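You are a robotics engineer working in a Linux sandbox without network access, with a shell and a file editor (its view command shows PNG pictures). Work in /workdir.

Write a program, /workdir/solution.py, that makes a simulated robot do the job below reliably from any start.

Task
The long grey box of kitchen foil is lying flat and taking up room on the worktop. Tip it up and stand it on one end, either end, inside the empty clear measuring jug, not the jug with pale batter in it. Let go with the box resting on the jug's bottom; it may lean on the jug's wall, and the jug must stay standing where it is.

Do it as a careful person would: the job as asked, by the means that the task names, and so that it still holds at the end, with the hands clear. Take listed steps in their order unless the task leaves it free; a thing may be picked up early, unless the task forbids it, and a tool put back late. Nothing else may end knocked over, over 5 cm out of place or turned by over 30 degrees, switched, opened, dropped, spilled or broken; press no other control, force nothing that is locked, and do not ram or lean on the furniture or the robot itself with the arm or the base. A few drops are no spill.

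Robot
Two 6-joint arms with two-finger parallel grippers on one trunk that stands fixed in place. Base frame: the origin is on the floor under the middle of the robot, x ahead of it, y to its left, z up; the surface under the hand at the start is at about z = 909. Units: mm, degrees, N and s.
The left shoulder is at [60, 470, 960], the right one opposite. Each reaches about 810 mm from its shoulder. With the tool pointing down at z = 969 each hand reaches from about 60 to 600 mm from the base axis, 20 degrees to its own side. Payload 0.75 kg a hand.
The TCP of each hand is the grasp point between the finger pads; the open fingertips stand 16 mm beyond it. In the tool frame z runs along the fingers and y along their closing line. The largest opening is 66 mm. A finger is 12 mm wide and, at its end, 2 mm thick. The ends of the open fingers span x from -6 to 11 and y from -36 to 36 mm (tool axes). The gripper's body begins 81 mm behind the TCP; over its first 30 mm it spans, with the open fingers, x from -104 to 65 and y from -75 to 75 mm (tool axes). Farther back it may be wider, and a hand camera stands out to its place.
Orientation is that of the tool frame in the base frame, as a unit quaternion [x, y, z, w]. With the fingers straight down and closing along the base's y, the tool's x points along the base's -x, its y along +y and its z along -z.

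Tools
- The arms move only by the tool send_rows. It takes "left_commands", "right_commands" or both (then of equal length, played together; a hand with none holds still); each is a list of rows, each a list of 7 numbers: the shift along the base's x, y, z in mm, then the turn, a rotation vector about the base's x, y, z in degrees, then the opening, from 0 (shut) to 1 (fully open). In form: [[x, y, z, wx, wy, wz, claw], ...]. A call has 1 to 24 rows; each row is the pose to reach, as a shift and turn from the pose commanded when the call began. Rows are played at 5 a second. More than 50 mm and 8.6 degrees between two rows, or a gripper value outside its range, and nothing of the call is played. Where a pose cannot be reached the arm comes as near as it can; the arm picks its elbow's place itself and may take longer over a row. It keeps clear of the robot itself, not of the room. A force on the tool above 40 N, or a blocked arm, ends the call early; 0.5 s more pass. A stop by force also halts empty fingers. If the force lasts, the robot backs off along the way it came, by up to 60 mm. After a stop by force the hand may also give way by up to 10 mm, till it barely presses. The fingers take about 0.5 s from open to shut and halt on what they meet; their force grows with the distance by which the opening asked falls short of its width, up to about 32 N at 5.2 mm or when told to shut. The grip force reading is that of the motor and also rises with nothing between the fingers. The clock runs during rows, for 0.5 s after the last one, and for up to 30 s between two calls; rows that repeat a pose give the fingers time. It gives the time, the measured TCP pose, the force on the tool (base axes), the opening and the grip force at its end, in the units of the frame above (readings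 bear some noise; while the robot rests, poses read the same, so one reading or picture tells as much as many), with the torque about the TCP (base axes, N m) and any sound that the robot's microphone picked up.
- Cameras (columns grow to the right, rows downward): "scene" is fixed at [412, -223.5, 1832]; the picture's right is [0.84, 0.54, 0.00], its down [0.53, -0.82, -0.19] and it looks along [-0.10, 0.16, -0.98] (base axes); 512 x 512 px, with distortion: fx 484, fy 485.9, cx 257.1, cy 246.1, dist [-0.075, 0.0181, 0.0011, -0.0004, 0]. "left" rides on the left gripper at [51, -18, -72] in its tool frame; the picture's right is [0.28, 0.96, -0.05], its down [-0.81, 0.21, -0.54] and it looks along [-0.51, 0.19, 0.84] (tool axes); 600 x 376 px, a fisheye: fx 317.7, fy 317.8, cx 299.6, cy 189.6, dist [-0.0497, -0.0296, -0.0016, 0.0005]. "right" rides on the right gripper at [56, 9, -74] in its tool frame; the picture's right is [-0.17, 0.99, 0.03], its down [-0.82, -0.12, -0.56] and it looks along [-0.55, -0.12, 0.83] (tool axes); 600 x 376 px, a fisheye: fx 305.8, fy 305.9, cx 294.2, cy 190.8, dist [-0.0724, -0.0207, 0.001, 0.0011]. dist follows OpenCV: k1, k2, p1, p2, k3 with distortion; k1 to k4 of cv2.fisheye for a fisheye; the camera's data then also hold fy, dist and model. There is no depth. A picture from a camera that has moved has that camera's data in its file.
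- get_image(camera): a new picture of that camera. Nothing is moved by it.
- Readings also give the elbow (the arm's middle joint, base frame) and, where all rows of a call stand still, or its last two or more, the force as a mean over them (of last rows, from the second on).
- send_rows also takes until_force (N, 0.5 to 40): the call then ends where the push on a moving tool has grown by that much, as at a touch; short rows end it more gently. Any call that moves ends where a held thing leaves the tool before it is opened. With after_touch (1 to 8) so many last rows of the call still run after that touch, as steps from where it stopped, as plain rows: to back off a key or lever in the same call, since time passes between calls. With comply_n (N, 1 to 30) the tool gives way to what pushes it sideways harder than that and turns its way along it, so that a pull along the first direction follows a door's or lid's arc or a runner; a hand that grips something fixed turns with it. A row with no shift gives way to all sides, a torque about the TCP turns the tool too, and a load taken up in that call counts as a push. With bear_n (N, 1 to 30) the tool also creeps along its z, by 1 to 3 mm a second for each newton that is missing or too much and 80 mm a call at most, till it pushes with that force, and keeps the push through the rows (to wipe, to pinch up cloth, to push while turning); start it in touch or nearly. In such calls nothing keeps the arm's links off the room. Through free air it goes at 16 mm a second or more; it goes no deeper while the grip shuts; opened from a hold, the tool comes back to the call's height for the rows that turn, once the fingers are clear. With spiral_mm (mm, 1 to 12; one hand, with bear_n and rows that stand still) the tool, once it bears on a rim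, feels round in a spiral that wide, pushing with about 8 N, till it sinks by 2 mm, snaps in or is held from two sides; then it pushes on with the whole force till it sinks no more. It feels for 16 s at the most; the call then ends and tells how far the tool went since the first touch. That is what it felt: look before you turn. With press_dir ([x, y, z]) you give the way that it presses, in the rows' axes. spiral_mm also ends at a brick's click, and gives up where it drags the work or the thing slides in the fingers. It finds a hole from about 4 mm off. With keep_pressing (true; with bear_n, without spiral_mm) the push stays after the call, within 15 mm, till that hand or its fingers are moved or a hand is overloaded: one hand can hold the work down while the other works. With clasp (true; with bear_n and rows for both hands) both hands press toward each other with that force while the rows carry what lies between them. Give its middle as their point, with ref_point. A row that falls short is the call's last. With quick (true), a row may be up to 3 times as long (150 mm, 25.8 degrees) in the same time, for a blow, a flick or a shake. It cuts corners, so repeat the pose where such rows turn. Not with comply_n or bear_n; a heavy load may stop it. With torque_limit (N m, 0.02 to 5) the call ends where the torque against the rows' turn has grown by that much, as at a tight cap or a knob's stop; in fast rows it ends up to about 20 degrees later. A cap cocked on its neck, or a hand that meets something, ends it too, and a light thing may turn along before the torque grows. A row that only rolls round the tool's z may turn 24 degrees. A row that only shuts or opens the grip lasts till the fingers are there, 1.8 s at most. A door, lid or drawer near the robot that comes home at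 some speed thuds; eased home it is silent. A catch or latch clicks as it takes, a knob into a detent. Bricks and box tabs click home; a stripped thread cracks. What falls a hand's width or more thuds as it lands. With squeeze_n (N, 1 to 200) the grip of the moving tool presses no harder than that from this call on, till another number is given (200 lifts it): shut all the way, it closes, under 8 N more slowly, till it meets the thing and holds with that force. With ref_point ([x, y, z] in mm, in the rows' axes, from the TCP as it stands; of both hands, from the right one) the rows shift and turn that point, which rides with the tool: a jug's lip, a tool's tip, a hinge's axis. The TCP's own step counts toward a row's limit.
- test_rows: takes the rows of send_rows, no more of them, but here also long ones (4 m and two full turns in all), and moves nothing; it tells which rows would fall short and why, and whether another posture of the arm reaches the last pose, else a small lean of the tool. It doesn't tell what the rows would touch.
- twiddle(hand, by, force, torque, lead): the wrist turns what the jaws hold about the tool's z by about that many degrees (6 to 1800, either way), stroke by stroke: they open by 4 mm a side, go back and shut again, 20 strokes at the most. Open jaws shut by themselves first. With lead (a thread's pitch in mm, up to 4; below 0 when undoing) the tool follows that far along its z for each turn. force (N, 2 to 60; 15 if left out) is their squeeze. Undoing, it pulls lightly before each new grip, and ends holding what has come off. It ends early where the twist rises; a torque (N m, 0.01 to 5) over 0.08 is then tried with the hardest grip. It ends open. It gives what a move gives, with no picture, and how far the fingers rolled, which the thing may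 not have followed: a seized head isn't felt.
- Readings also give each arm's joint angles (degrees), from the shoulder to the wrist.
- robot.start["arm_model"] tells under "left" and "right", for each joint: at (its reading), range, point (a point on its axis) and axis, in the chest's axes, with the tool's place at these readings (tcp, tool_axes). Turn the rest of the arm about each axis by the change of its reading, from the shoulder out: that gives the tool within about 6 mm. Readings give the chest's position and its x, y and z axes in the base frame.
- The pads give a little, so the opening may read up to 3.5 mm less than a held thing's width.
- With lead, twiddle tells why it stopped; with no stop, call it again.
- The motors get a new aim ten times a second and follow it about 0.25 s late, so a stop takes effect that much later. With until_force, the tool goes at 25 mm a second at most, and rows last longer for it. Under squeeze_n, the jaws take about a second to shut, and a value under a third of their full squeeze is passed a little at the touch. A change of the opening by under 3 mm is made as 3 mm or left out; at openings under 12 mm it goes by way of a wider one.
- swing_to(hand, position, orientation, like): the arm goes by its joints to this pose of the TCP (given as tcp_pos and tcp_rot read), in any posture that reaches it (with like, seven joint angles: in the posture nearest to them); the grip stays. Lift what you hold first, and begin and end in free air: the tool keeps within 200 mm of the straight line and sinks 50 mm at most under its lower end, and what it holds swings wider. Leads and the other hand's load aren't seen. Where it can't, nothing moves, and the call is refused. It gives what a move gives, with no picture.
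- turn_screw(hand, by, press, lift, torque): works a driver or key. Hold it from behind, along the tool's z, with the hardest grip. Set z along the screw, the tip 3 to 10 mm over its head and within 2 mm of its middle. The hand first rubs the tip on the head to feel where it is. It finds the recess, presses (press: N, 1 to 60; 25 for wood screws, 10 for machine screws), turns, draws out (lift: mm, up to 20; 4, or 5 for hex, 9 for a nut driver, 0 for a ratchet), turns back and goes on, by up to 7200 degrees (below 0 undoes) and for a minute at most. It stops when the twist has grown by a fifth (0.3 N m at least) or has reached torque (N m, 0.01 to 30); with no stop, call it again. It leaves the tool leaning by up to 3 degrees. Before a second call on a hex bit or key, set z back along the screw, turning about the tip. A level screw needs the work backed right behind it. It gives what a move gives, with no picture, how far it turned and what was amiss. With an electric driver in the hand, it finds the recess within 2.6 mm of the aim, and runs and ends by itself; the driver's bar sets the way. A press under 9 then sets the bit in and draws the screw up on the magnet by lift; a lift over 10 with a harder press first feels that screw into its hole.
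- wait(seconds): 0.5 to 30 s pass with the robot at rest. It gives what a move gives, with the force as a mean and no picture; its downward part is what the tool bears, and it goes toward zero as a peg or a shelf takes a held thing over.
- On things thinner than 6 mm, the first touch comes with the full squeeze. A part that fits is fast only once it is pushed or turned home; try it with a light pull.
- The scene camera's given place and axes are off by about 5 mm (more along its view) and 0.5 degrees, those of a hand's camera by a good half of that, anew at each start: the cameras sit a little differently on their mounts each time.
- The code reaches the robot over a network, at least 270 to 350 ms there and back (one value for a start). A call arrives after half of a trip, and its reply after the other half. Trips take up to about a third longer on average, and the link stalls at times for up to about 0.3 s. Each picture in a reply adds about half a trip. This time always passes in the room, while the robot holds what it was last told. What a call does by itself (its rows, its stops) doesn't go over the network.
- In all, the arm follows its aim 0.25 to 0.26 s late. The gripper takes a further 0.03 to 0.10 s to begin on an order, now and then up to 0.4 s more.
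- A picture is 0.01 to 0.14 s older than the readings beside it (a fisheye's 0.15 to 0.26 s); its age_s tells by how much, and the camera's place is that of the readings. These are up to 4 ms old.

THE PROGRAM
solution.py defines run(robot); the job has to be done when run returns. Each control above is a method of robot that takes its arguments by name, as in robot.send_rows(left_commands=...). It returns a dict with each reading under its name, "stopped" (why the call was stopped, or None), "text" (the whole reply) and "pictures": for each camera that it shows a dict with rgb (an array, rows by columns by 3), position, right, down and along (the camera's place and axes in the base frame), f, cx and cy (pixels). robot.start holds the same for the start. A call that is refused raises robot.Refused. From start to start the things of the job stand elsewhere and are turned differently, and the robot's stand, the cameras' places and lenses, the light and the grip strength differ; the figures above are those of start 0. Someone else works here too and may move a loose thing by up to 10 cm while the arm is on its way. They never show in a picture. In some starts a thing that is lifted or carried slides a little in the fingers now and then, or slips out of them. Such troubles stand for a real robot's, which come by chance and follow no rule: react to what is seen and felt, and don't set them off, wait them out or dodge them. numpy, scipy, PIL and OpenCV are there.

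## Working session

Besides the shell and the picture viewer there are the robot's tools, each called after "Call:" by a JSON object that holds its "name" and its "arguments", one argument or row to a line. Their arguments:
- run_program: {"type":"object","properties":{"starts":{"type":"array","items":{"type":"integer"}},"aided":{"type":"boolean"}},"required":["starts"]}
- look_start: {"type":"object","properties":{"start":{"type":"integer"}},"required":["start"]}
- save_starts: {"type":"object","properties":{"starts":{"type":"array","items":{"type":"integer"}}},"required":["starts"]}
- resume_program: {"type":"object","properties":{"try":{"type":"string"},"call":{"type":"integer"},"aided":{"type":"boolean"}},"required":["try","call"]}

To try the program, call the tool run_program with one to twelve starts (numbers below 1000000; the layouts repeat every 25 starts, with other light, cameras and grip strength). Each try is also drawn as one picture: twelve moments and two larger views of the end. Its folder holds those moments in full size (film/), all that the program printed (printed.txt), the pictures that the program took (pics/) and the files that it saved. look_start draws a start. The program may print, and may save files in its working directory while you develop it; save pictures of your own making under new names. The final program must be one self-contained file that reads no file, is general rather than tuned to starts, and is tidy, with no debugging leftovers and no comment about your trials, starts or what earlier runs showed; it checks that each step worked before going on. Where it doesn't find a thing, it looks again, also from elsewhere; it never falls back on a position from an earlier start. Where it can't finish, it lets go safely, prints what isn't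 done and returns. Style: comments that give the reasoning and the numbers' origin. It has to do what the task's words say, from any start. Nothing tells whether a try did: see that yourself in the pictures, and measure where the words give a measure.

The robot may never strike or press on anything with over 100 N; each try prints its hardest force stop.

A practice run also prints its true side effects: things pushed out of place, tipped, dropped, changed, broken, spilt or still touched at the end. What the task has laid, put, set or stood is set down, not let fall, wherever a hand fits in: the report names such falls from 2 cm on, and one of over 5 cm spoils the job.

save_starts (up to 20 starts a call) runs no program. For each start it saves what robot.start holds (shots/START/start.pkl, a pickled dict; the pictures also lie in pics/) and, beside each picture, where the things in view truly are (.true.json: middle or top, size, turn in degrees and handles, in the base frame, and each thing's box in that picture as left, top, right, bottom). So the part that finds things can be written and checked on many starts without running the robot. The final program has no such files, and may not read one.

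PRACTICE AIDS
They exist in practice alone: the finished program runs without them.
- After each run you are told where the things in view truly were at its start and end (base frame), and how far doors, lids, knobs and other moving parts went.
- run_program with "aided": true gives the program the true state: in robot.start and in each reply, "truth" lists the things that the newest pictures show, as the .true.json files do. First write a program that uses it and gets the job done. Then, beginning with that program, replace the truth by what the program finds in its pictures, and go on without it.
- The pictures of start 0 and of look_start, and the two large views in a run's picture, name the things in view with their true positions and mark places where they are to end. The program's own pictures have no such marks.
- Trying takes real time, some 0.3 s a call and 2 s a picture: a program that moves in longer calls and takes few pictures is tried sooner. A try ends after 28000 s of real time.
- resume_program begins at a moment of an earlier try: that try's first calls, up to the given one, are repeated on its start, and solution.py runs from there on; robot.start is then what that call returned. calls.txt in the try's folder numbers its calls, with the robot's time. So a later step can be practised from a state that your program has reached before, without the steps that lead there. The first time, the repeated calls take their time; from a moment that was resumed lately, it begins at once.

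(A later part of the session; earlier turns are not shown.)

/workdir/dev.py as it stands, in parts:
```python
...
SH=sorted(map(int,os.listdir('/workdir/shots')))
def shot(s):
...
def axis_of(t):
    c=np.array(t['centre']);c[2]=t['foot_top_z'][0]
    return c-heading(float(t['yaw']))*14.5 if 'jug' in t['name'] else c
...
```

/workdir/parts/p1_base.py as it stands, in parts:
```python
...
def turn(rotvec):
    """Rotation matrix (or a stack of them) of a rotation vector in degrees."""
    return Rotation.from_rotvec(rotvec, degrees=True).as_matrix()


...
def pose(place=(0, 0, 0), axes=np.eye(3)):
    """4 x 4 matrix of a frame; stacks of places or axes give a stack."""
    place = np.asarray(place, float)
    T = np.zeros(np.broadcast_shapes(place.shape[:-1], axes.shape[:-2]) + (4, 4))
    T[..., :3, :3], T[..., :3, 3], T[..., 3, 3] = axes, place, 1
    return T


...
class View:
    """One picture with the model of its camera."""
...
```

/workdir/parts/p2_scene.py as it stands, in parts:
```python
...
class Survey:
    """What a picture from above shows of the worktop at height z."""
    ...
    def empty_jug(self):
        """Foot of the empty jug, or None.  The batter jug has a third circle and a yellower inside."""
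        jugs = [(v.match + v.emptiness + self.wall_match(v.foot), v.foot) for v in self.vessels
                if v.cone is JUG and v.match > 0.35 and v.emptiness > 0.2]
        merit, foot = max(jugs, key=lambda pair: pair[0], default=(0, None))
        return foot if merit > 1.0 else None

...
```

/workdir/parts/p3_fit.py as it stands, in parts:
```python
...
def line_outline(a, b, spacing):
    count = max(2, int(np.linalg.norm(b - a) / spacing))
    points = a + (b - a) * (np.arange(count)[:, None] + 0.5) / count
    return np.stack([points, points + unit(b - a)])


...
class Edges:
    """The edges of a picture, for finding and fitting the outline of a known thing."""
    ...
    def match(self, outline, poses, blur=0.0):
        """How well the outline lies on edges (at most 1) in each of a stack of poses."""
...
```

View /workdir/pics/a.png

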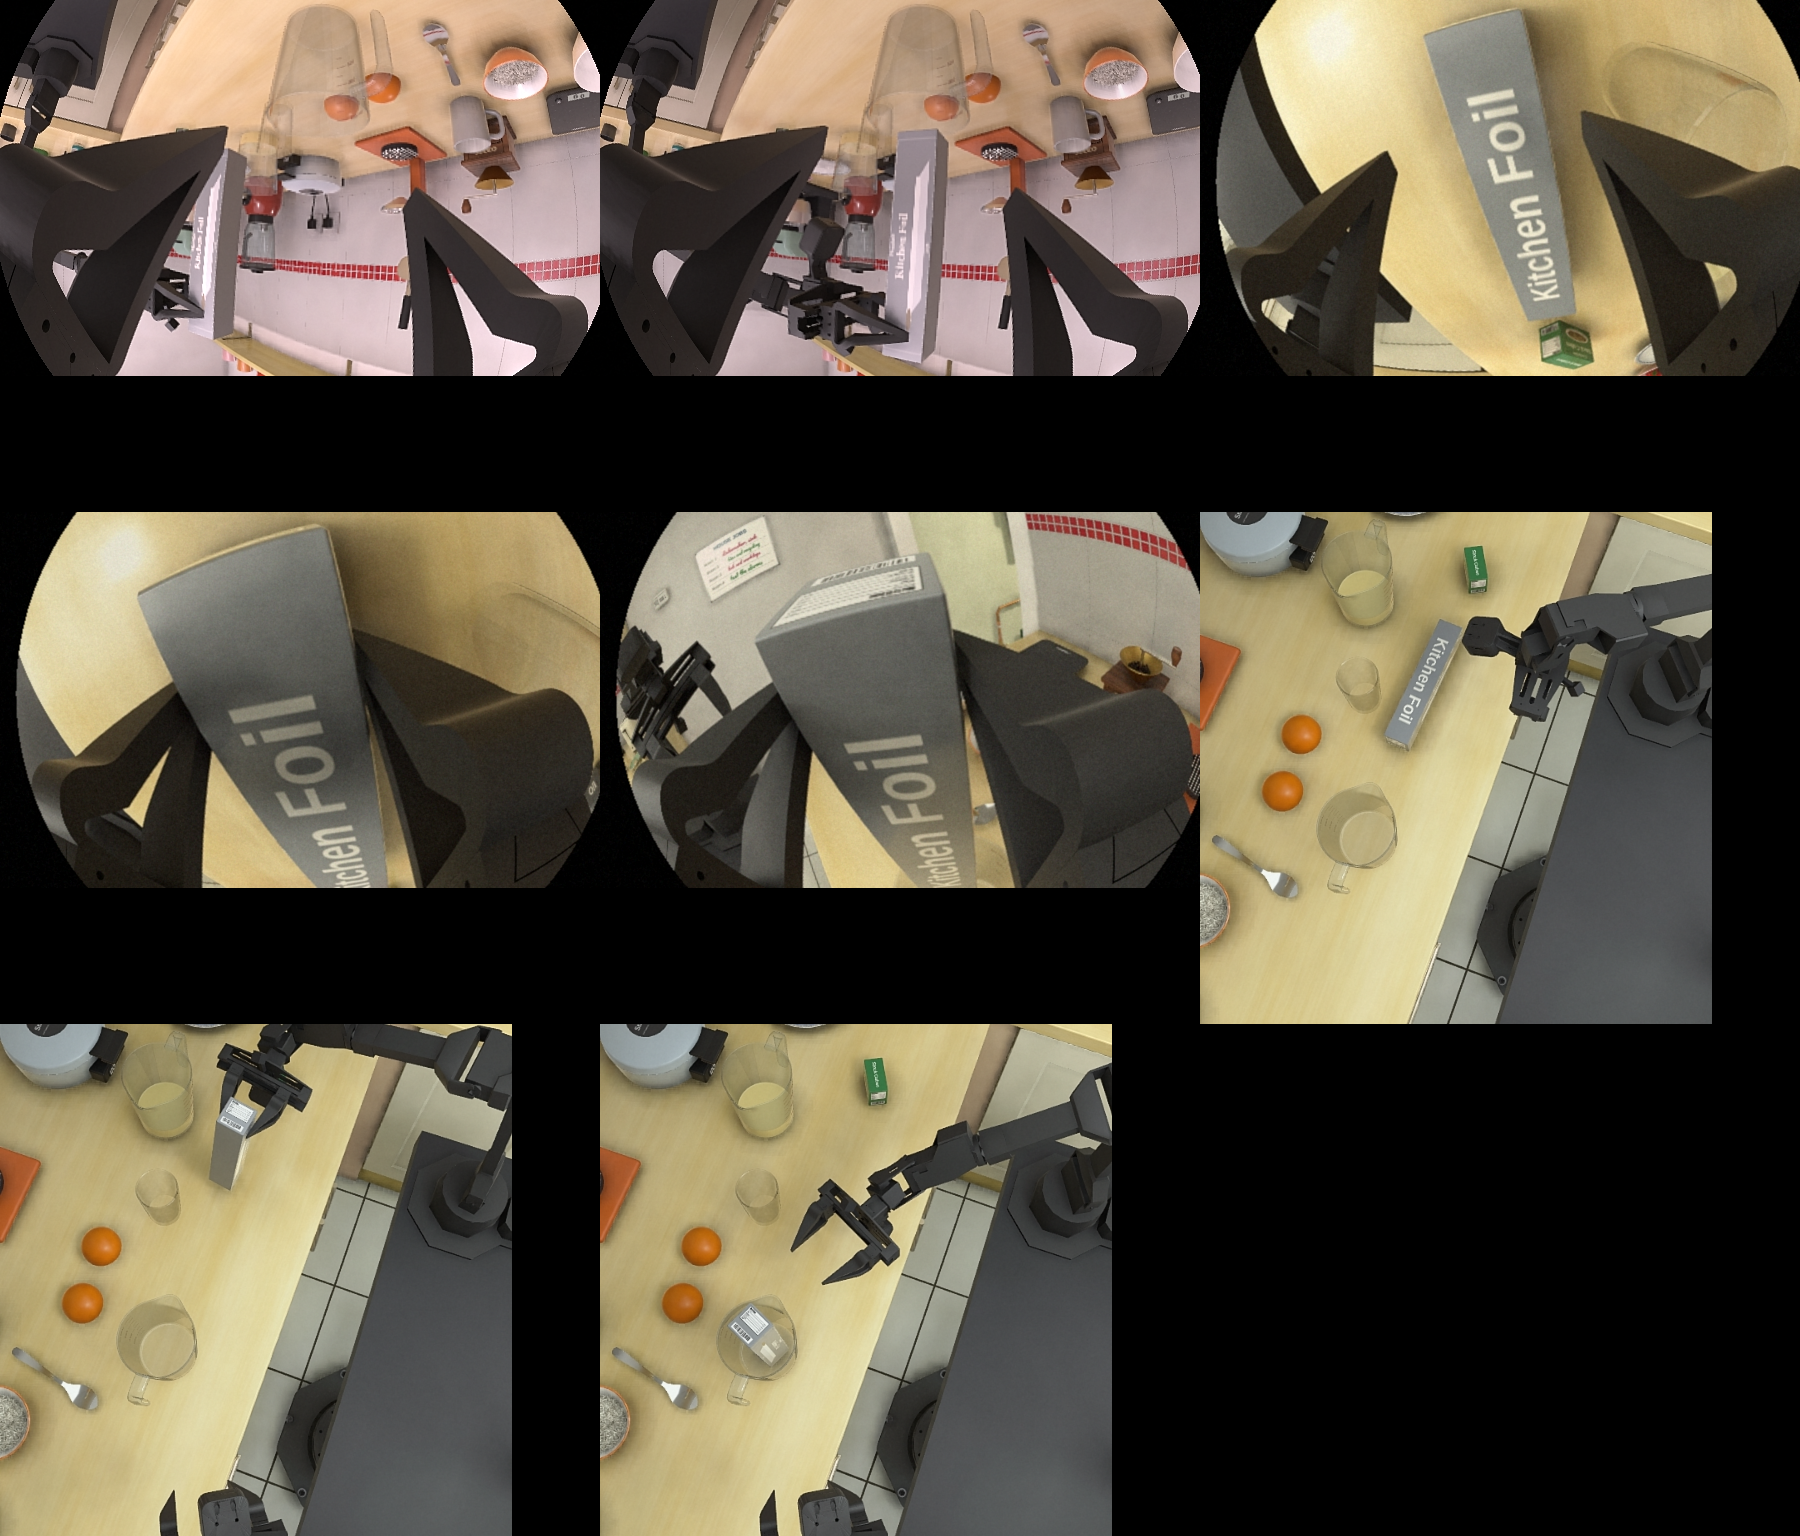

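```bash
cd /workdir && python -c "
from dev import *
for s in (0,7):
  d,T=shot(s)
  for side in ('left','right'):
    m=d['arm_model'][side]
    print(side,{k:v for k,v in m.items()})
  print(d['chest position'],d['chest axes'],[k for k in d])
"; cat tab.py | head -20; python tab.py 2>&1 | head -24 | cut -c1-250
```

```text
left {'at': [61.77, 31.09, 0.0, 35.99, -0.04, 113.87, 61.72], 'range': [[-175.0, 175.0], [-104.0, 70.0], [0.0, 0.0], [2.0, 178.0], [-175.0, 175.0], [-105.0, 126.0], [-175.0, 175.0]], 'point': [[60.0, 470.0, -48.1], [60.0, 470.0, 0.0], [60.0, 470.0, 0.0], [157.4, 288.6, 226.2], [244.5, 126.3, 304.1], [288.1, 45.1, 343.0], [287.3, 46.7, 238.3]], 'axis': [[0.0, 0.0, -1.0], [0.8811, 0.473, 0.0], [0.0, 0.0, 0.0], [0.8811, 0.473, 0.0], [-0.4356, 0.8115, -0.3896], [0.8809, 0.4732, 0.0007], [0.0072, -0.0148, 0.9999]], 'slides': [False, False, False, False, False, False, False], 'tcp': [286.7, 48.1, 143.3], 'tool_axes': [[-1.0, -0.0002, 0.0064], [-0.0001, 0.9999, 0.0148], [-0.0064, 0.0148, -0.9999]]}
right {'at': [48.98, -1.19, 0.0, 77.49, 0.12, 104.2, 48.98], 'range': [[-175.0, 175.0], [-104.0, 70.0], [0.0, 0.0], [2.0, 178.0], [-175.0, 175.0], [-105.0, 126.0], [-175.0, 175.0]], 'point': [[60.0, -470.0, -48.0], [60.0, -470.0, 0.0], [60.0, -470.0, 0.0], [95.0, -429.8, 301.2], [222.5, -283.2, 348.5], [286.3, -209.9, 372.2], [285.5, -210.4, 267.5]], 'axis': [[0.0, 0.0, 1.0], [-0.7545, 0.6563, 0.0], [0.0, 0.0, 0.0], [-0.7545, 0.6563, 0.0], [0.6377, 0.733, 0.2367], [-0.7548, 0.656, 0.002], [-0.0073, -0.0053, -1.0]], 'slides': [False, False, False, False, False, False, False], 'tcp': [284.9, -210.9, 172.5], 'tool_axes': [[-1.0, 0.0003, 0.0065], [0.0003, 1.0, -0.0053], [-0.0065, -0.0053, -1.0]]}
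[-0.3, -0.2, 960.1] [[1.0, 0.0, 0.0], [0.0, 1.0, 0.0], [0.0, 0.0, 1.0]] ['stopped', 'text', 'time', 'left_tcp_pos', 'left_tcp_rot', 'left_ft_force', 'left_moment', 'left_grip_width', 'left_finger_force', 'left_joint angles', 'left_elbow', 'right_tcp_pos', 'right_tcp_rot', 'right_ft_force', 'right_moment', 'right_grip_width', 'right_finger_force', 'right_joint angles', 'right_elbow', 'chest position', 'chest axes', 'pictures', 'arm_model']
left {'at': [60.37, 18.65, 0.0, 54.62, -0.01, 107.54, 60.28], 'range': [[-175.0, 175.0], [-104.0, 70.0], [0.0, 0.0], [2.0, 178.0], [-175.0, 175.0], [-105.0, 126.0], [-175.0, 175.0]], 'point': [[60.0, 470.0, -48.1], [60.0, 470.0, 0.0], [60.0, 470.0, 0.0], [135.3, 337.6, 265.2], [230.0, 171.1, 322.8], [277.3, 87.8, 351.6], [276.6, 89.1, 246.8]], 'axis': [[0.0, 0.0, -1.0], [0.8693, 0.4944, 0.0], [0.0, 0.0, 0.0], [0.8693, 0.4944, 0.0], [-0.4734, 0.8325, -0.2879], [0.8692, 0.4944, 0.0002], [0.0069, -0.0124, 0.9999]], 'slides': [False, False, False, False, False, False, False], 'tcp': [276.0, 90.3, 151.8], 'tool_axes': [[-1.0, 0.0008, 0.0061], [0.0009, 0.9999, 0.0124], [-0.0061, 0.0124, -0.9999]]}
right {'at': [49.0, -1.82, 0.0, 81.82, 0.05, 100.43, 48.86], 'range': [[-175.0, 175.0], [-104.0, 70.0], [0.0, 0.0], [2.0, 178.0], [-175.0, 175.0], [-105.0, 126.0], [-175.0, 175.0]], 'point': [[60.0, -470.0, -48.0], [60.0, -470.0, 0.0], [60.0, -470.0, 0.0], [92.8, -432.3, 301.7], [222.0, -283.6, 336.4], [286.6, -209.3, 353.8], [286.0, -209.8, 249.1]], 'axis': [[0.0, 0.0, 1.0], [-0.7548, 0.656, 0.0], [0.0, 0.0, 0.0], [-0.7548, 0.656, 0.0], [0.6461, 0.7433, 0.1736], [-0.7549, 0.6559, 0.0009], [-0.0057, -0.0052, -1.0]], 'slides': [False, False, False, False, False, False, False], 'tcp': [285.6, -210.3, 154.1], 'tool_axes': [[-1.0, -0.0019, 0.0049], [-0.002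, 1.0, -0.0052], [-0.0049, -0.0052, -1.0]]}
[-0.0, -0.0, 959.9] [[1.0, 0.0, 0.0], [0.0, 1.0, 0.0], [0.0, 0.0, 1.0]] ['stopped', 'text', 'time', 'left_tcp_pos', 'left_tcp_rot', 'left_ft_force', 'left_moment', 'left_grip_width', 'left_finger_force', 'left_joint angles', 'left_elbow', 'right_tcp_pos', 'right_tcp_rot', 'right_ft_force', 'right_moment', 'right_grip_width', 'right_finger_force', 'right_joint angles', 'right_elbow', 'chest position', 'chest axes', 'pictures', 'arm_model']
import json,pickle,sys,os
for s in sorted(map(int,os.listdir('shots'))):
    d=pickle.load(open(f'shots/{s}/start.pkl','rb'))
    T={}
    for c in ('scene','left','right'):
        for t in json.load(open(f'shots/{s}/pics/000_{c}.true.json'))['things']:
            if 'centre' in t: T.setdefault(t['name'],t)
            else: T.setdefault('goal',t)
    b=T['kitchen foil box'];j=T['measuring jug'];g=T.get('goal');bj=T.get('batter jug')
    print(s,'box',b['centre'],b['size'],b['yaw'],'| jug',g['top'],g['size'][0],j['size'],j['yaw'],j['foot_top_z'],'| bat',bj and bj['centre'],'| cam',d['pictures']['scene']['position'], d['left_tcp_pos'],d['right_tcp_pos'])
0 box [429.0, -262.0, 931.0] [240.0, 45.0, 45.0] 80.0 | jug [422.0, 51.0, 913.0] 72.0 [173.0, 120.0, 145.0] 90.0 [909.0, 1054.0] | bat [591.0, -380.0, 981.0] | cam [ 412.  -223.5 1832. ] [286.6, 48.1, 1103.3] [284.9, -210.9, 1132.5]
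1 box [491.0, -300.0, 937.0] [240.0, 45.0, 45.0] 85.0 | jug [492.0, -9.0, 918.0] 72.0 [173.0, 120.0, 145.0] 89.0 [914.0, 1059.0] | bat [653.0, -443.0, 987.0] | cam [ 310.7   84.6 2009.5] [396.7, 470.3, 1107.5] [307.1, -284.8, 1110.8]
2 box [426.0, -270.0, 936.0] [240.0, 45.0, 45.0] 71.0 | jug [474.0, 26.0, 918.0] 72.0 [173.0, 120.0, 145.0] 84.0 [914.0, 1059.0] | bat [594.0, -420.0, 986.0] | cam [ 540.1 -332.8 1783.6] [285.6, 50.7, 1108.5] [291.0, -202.0, 1110.6]
3 box [443.0, -265.0, 930.0] [240.0, 45.0, 45.0] 94.0 | jug [426.0, 36.0, 911.0] 72.0 [173.0, 120.0, 145.0] 91.0 [907.0, 1052.0] | bat [607.0, -389.0, 980.0] | cam [ 629.5 -145.2 1922.6] [396.4, 469.3, 1099.4] [338.2, -245.9, 1103.7]
4 box [460.0, -142.0, 936.0] [240.0, 45.0, 45.0] 95.0 | jug [444.0, 149.0, 918.0] 72.0 [173.0, 120.0, 145.0] 95.0 [914.0, 1059.0] | bat [654.0, -263.0, 986.0] | cam [ 507.1  -65.1 1806.4] [259.0, 131.9, 1109.7] [314.5, -163.4, 1109.5]
5 box [501.0, -170.0, 933.0] [240.0, 45.0, 45.0] 69.0 | jug [512.0, 115.0, 915.0] 72.0 [173.0, 120.0, 145.0] 89.0 [911.0, 1056.0] | bat [670.0, -319.0, 983.0] | cam [ 546.6 -140.7 1812.4] [272.7, 100.2, 1106.2] [309.7, -172.7, 1106.4]
6 box [429.0, -238.0, 934.0] [240.0, 45.0, 45.0] 73.0 | jug [459.0, 73.0, 915.0] 72.0 [173.0, 120.0, 145.0] 85.0 [911.0, 1056.0] | bat [589.0, -370.0, 984.0] | cam [ 443.9 -169.3 1826.6] [278.0, 83.1, 1106.6] [305.1, -180.1, 1107.6]
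7 box [498.0, -228.0, 939.0] [240.0, 45.0, 45.0] 79.0 | jug [467.0, 69.0, 921.0] 72.0 [173.0, 120.0, 145.0] 97.0 [917.0, 1062.0] | bat [688.0, -337.0, 989.0] | cam [ 521.5 -102.7 1838.8] [276.1, 90.4, 1111.8] [285.6, -210.3, 1114.1]
8 box [483.0, -174.0, 926.0] [240.0, 45.0, 45.0] 106.0 | jug [453.0, 131.0, 907.0] 72.0 [173.0, 120.0, 145.0] 94.0 [903.0, 1048.0] | bat None | cam [ 733.  -165.9 1924.5] [274.3, 95.3, 1098.3] [316.9, -730.8, 1088.4]
9 box [493.0, -155.0, 931.0] [240.0, 45.0, 45.0] 74.0 | jug [481.0, 133.0, 912.0] 72.0 [173.0, 120.0, 145.0] 92.0 [908.0, 1053.0] | bat [667.0, -290.0, 981.0] | cam [ 449.   -50.2 1824.4] [265.8, 117.6, 1126.1] [312.2, -167.6, 1103.9]
10 box [471.0, -214.0, 937.0] [240.0, 45.0, 45.0] 80.0 | jug [471.0, 89.0, 918.0] 72.0 [173.0, 120.0, 145.0] 88.0 [914.0, 1059.0] | bat [629.0, -346.0, 987.0] | cam [ 501.9 -353.3 1779. ] [275.1, 92.9, 1109.2] [309.7, -171.2, 1109.9]
11 box [435.0, -230.0, 932.0] [240.0, 45.0, 45.0] 81.0 | jug [445.0, 69.0, 913.0] 72.0 [173.0, 120.0, 145.0] 87.0 [909.0, 1054.0] | bat [591.0, -369.0, 982.0] | cam [ 415.8 -217.1 1815.3] [284.1, 59.7, 1104.5] [330.8, -257.1, 1105.3]
12 box [467.0, -183.0, 937.0] [240.0, 45.0, 45.0] 73.0 | jug [476.0, 125.0, 918.0] 72.0 [173.0, 120.0, 145.0] 90.0 [914.0, 1059.0] | bat [649.0, -304.0, 987.0] | cam [ 635.8   41.9 1781.6] [274.3, 94.9, 1109.9] [309.2, -173.3, 1110.2]
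13 box [437.0, -262.0, 925.0] [240.0, 45.0, 45.0] 71.0 | jug [438.0, 52.0, 907.0] 72.0 [173.0, 120.0, 145.0] 89.0 [903.0, 1048.0] | bat [598.0, -382.0, 975.0] | cam [ 562.8 -155.4 1804.1] [287.4, 41.4, 1096.9] [337.4, -247.0, 1099.2]
14 box [431.0, -319.0, 941.0] [240.0, 45.0, 45.0] 101.0 | jug [469.0, -14.0, 923.0] 72.0 [173.0, 120.0, 145.0] 85.0 [919.0, 1064.0] | bat [600.0, -458.0, 991.0] | cam [ 616.1  -69.1 1989.3] [300.4, 470.4, 1157.9] [271.4, -228.4, 1153.2]
15 box [509.0, -239.0, 933.0] [240.0, 45.0, 45.0] 91.0 | jug [488.0, 68.0, 914.0] 72.0 [173.0, 120.0, 145.0] 96.0 [910.0, 1055.0] | bat [704.0, -341.0, 983.0] | cam [ 359.2   70.1 1811.5] [283.1, 67.1, 1105.4] [300.7, -187.2, 1106.3]
16 box [512.0, -321.0, 928.0] [240.0, 45.0, 45.0] 102.0 | jug [543.0, -13.0, 910.0] 72.0 [173.0, 120.0, 145.0] 83.0 [906.0, 1051.0] | bat [662.0, -460.0, 978.0] | cam [ 752.7   59.  1965.1] [396.1, 470.2, 1098.3] [330.0, -258.1, 1102.4]
17 box [459.0, -311.0, 935.0] [240.0, 45.0, 45.0] 73.0 | jug [504.0, -8.0, 916.0] 72.0 [173.0, 120.0, 145.0] 83.0 [912.0, 1057.0] | bat [623.0, -455.0, 985.0] | cam [ 589.5 -249.  1800.2] [285.8, 51.7, 1106.7] [310.9, -280.4, 1174.9]
18 box [518.0, -224.0, 934.0] [240.0, 45.0, 45.0] 85.0 | jug [542.0, 87.0, 915.0] 72.0 [173.0, 120.0, 145.0] 86.0 [911.0, 1056.0] | bat None | cam [ 630.7 -275.1 1983.9] [279.3, 77.8, 1107.2] [293.8, -751.2, 1093.3]
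19 box [524.0, -296.0, 926.0] [240.0, 45.0, 45.0] 87.0 | jug [535.0, 14.0, 907.0] 72.0 [173.0, 120.0, 145.0] 87.0 [903.0, 1048.0] | bat [680.0, -426.0, 976.0] | cam [ 613.5 -149.1 1962.4] [396.9, 469.2, 1130.3] [342.3, -318.8, 1134.6]
25 box [429.0, -262.0, 931.0] [240.0, 45.0, 45.0] 80.0 | jug [422.0, 51.0, 913.0] 72.0 [173.0, 120.0, 145.0] 90.0 [909.0, 1054.0] | bat [591.0, -380.0, 981.0] | cam [ 710.9   -5.6 2114.5] [288.0, 40.0, 1103.3] [289.5, -204.4, 1105.4]
26 box [491.0, -300.0, 937.0] [240.0, 45.0, 45.0] 85.0 | jug [492.0, -9.0, 918.0] 72.0 [173.0, 120.0, 145.0] 89.0 [914.0, 1059.0] | bat [653.0, -443.0, 987.0] | cam [ 596.6 -128.9 1806.5] [285.7, 54.6, 1109.2] [335.3, -250.5, 1110.2]
27 box [426.0, -270.0, 936.0] [240.0, 45.0, 45.0] 71.0 | jug [474.0, 26.0, 918.0] 72.0 [173.0, 120.0, 145.0] 84.0 [914.0, 1059.0] | bat [594.0, -420.0, 986.0] | cam [ 629.3 -443.9 2104. ] [282.5, 65.9, 1108.6] [303.1, -288.8, 1174.9]
28 box [443.0, -265.0, 930.0] [240.0, 45.0, 45.0] 94.0 | jug [426.0, 36.0, 911.0] 72.0 [173.0, 120.0, 145.0] 91.0 [907.0, 1052.0] | bat [607.0, -389.0, 980.0] | cam [ 583.9 -200.2 1790.2] [288.8, 33.4, 1102.2] [329.2, -302.4, 1104.2]
```

```bash
cd /workdir && cat > t7.py <<'EOF'
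from dev import *
# handle direction
def handle_outline():
    return np.concatenate([line_outline(np.array([64.,y,130]),np.array([96.,y,130]),2) for y in (-W,W)]+[line_outline(np.array([97.,y,125]),np.array([90.,y,40]),6) for y in (-W,W)],axis=1)
R={}
for s in SH[:40]:
    d,T=shot(s);v=View(d['pictures']['scene']);S=Survey(v,910.);E=Edges(v);j=S.empty_jug()
    out=[]
    for ve in S.vessels:
        if ve.cone is not JUG: continue
        n=min((k for k in ('measuring jug','batter jug') if k in T),key=lambda k:np.linalg.norm(axis_of(T[k])-ve.foot))
        if np.linalg.norm(axis_of(T[n])-ve.foot)>40: out.append('false');continue
        o=[]
        for W in (6,8,10):
            a=np.arange(0,360,2.);m=E.match(handle_outline(),pose(ve.foot,turn(a[:,None]*UP)),0.7)
            o.append('%4d %.2f'%((a[m.argmax()]-T[n]['yaw']+180)%360-180,m.max()))
        out.append(n[:3]+' yaw %d '%T[n]['yaw']+' '.join(o))
    print(s,None if j is None else j-axis_of(T['measuring jug']),out)
EOF
python t7.py
```

```text
0 [-4.  -0.5  1. ] ['mea yaw 90   12 0.72   12 0.50    2 0.60', 'bat yaw -90  -54 0.05  -56 0.06  -14 0.07', 'false']
1 [ 6.3 -4.5 -4. ] ['mea yaw 89   -5 0.37   -5 0.32   -1 0.30', 'bat yaw -91  121 0.31  -13 0.30    1 0.37', 'false', 'false']
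2 [-15.5   9.4  -4. ] ['bat yaw -96  -38 0.04  -38 0.04  -36 0.08', 'mea yaw 84  -12 0.26   -4 0.20    0 0.34']
3 [ 5.7 -0.5  3. ] ['mea yaw 91    3 0.30    1 0.30    1 0.41', 'bat yaw -89    3 0.34    3 0.25   -1 0.38', 'false']
4 [ -2.3 -13.6  -4. ] ['mea yaw 95   13 0.36 -111 0.32    1 0.47', 'bat yaw -85  -41 0.10  -41 0.09  -51 0.11']
5 [-7.7  5.5 -1. ] ['mea yaw 89  -93 0.37  -95 0.36   -1 0.38', 'bat yaw -91  -13 0.33  -13 0.25  -15 0.17']
6 [ 3.3  2.4 -1. ] ['mea yaw 85   11 0.26   -1 0.25   -1 0.47', 'bat yaw -95  137 0.13  135 0.13  133 0.13', 'false']
7 [ 2.2 -1.6 -7. ] ['mea yaw 97   13 0.32  -11 0.30    1 0.50', 'bat yaw -83   -3 0.19  -11 0.24  -13 0.19']
8 [-7.  -7.5  7. ] ['bat yaw -86  -82 0.50  -86 0.46    0 0.41', 'mea yaw 94  -12 0.29    0 0.38    0 0.44', 'false', 'false']
9 [-0.5  6.5  2. ] ['mea yaw 92   12 0.26    0 0.27    0 0.40', 'bat yaw -88    4 0.31    0 0.37    0 0.44', 'false']
10 [ 7.5  7.5 -4. ] ['bat yaw -92   -2 0.07    0 0.08    0 0.08', 'mea yaw 88 -104 0.34 -104 0.32    2 0.36']
11 [-0.2  2.5  1. ] ['mea yaw 87   13 0.29   13 0.36    1 0.53', 'bat yaw -93  105 0.16  103 0.17  101 0.18']
12 [-4.   1.5 -4. ] ['mea yaw 90    4 0.27    2 0.34    0 0.35', 'bat yaw -90  -44 0.07  -42 0.06  -40 0.06']
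13 [ 9.3 -6.5  7. ] ['mea yaw 89  -11 0.29  -13 0.29    1 0.37', 'bat yaw -91  -37 0.05  -25 0.07  -35 0.07']
14 [-2.7 -1.6 -9. ] ['mea yaw 85    5 0.43    5 0.32   -1 0.31', 'bat yaw -95   11 0.32    1 0.33    1 0.60', 'false']
15 [-3.5  5.4  0. ] ['mea yaw 96    4 0.24    2 0.23    0 0.32', 'bat yaw -84  124 0.27  124 0.22    2 0.26', 'false']
16 [ 6.8 -8.6  4. ] ['mea yaw 83    3 0.24    3 0.29    3 0.27', 'bat yaw -97   -5 0.23   -1 0.28   -1 0.49']
17 [-2.2 -2.6 -2. ] ['mea yaw 83   -5 0.31   -1 0.24   -1 0.36', 'bat yaw -97  -43 0.05  -43 0.06  -41 0.06', 'false']
18 [-2.   0.5 -1. ] ['bat yaw -94  -12 0.27    0 0.27    0 0.47', 'mea yaw 86   -6 0.21    2 0.21    0 0.34', 'false']
19 [ 0.8 -9.5  7. ] ['mea yaw 87  -11 0.25    3 0.24    1 0.36', 'bat yaw -93  -11 0.28   -3 0.35   -1 0.46', 'false']
25 [-2.   1.5  1. ] ['mea yaw 90    2 0.34    0 0.38    0 0.42', 'bat yaw -90   10 0.28   12 0.31    0 0.31', 'false']
26 [-9.7  1.5 -4. ] ['mea yaw 89    3 0.27   -1 0.29    1 0.41', 'bat yaw -91  -41 0.10  -39 0.10  -39 0.09']
27 [-11.5   1.4  -4. ] ['bat yaw -96   10 0.31   -4 0.29   -2 0.51', 'mea yaw 84  -12 0.23   16 0.23    0 0.30', 'false']
28 [ 3.7 -8.5  3. ] ['mea yaw 91  -11 0.29  -13 0.33    1 0.38', 'bat yaw -89  -91 0.07  -93 0.07  -93 0.07', 'false']
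29 [-4.3  2.4 -4. ] ['mea yaw 95   13 0.30   13 0.32    1 0.55', 'bat yaw -85  -47 0.14  -47 0.15  -47 0.13']
30 [ 4.3 -0.5 -1. ] ['bat yaw -91  -13 0.24  -13 0.29   -1 0.43', 'mea yaw 89 -107 0.21 -107 0.19   -1 0.30', 'false']
31 [ 3.3 -1.6 -1. ] ['mea yaw 85   11 0.23   -1 0.34   -1 0.55', 'bat yaw -95  155 0.17  153 0.14  161 0.12']
32 [ 4.2 10.4 -7. ] ['bat yaw -83   11 0.23   -1 0.24   -1 0.43', 'mea yaw 97   -9 0.20    3 0.26    1 0.34']
33 [-9.  -5.5  7. ] ['mea yaw 94   14 0.25   14 0.25    0 0.34', 'bat yaw -86  -94 0.14  -94 0.16  -94 0.11', 'false']
34 [-2.5  6.5  2. ] ['bat yaw -88  -16 0.05  -16 0.08  -14 0.09', 'mea yaw 92   12 0.20   -2 0.22    0 0.27']
35 [-0.5 -6.5 -4. ] ['mea yaw 88  -72 0.54  -72 0.49    0 0.45', 'bat yaw -92  -12 0.26  -12 0.27    2 0.35', 'false', 'false']
36 [-6.2 -9.5  1. ] ['bat yaw -93   -5 0.11   -5 0.10   -3 0.10', 'mea yaw 87  -13 0.26  -13 0.27   -1 0.34', 'false', 'false']
37 [-2.   3.5 -4. ] ['bat yaw -90   12 0.45   12 0.35    0 0.60', 'mea yaw 90  -10 0.25  -12 0.24    0 0.30', 'false']
38 [-0.7 -0.5  7. ] ['mea yaw 89   11 0.38    3 0.35   -1 0.42', 'bat yaw -91   -3 0.10  -39 0.11  -39 0.13']
39 [13.3 -3.6 -9. ] ['mea yaw 85   -3 0.22    1 0.26    1 0.29', 'false', 'false']
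40 [ 2.5 -4.6  0. ] ['mea yaw 96   12 0.30   14 0.24    0 0.37', 'bat yaw -84  -42 0.08  -42 0.09  -40 0.12', 'false']
41 [-3.2 -0.6  4. ] ['mea yaw 83   13 0.28   -3 0.32   -1 0.48', 'bat yaw -97 -109 0.16 -107 0.16 -105 0.13', 'false']
42 [-0.2 -4.6 -2. ] ['mea yaw 83  -77 0.45  -85 0.40  -85 0.48', 'bat yaw -97   47 0.43   45 0.36  121 0.31', 'false', 'false']
43 [ 8.  10.5 -1. ] ['mea yaw 86  -98 0.38    2 0.36    0 0.54', 'bat yaw -94   -2 0.31    0 0.37    0 0.44', 'false']
44 [-5.2 -3.5  7. ] ['mea yaw 87  -41 0.28   -3 0.30   -1 0.40', 'false']
```

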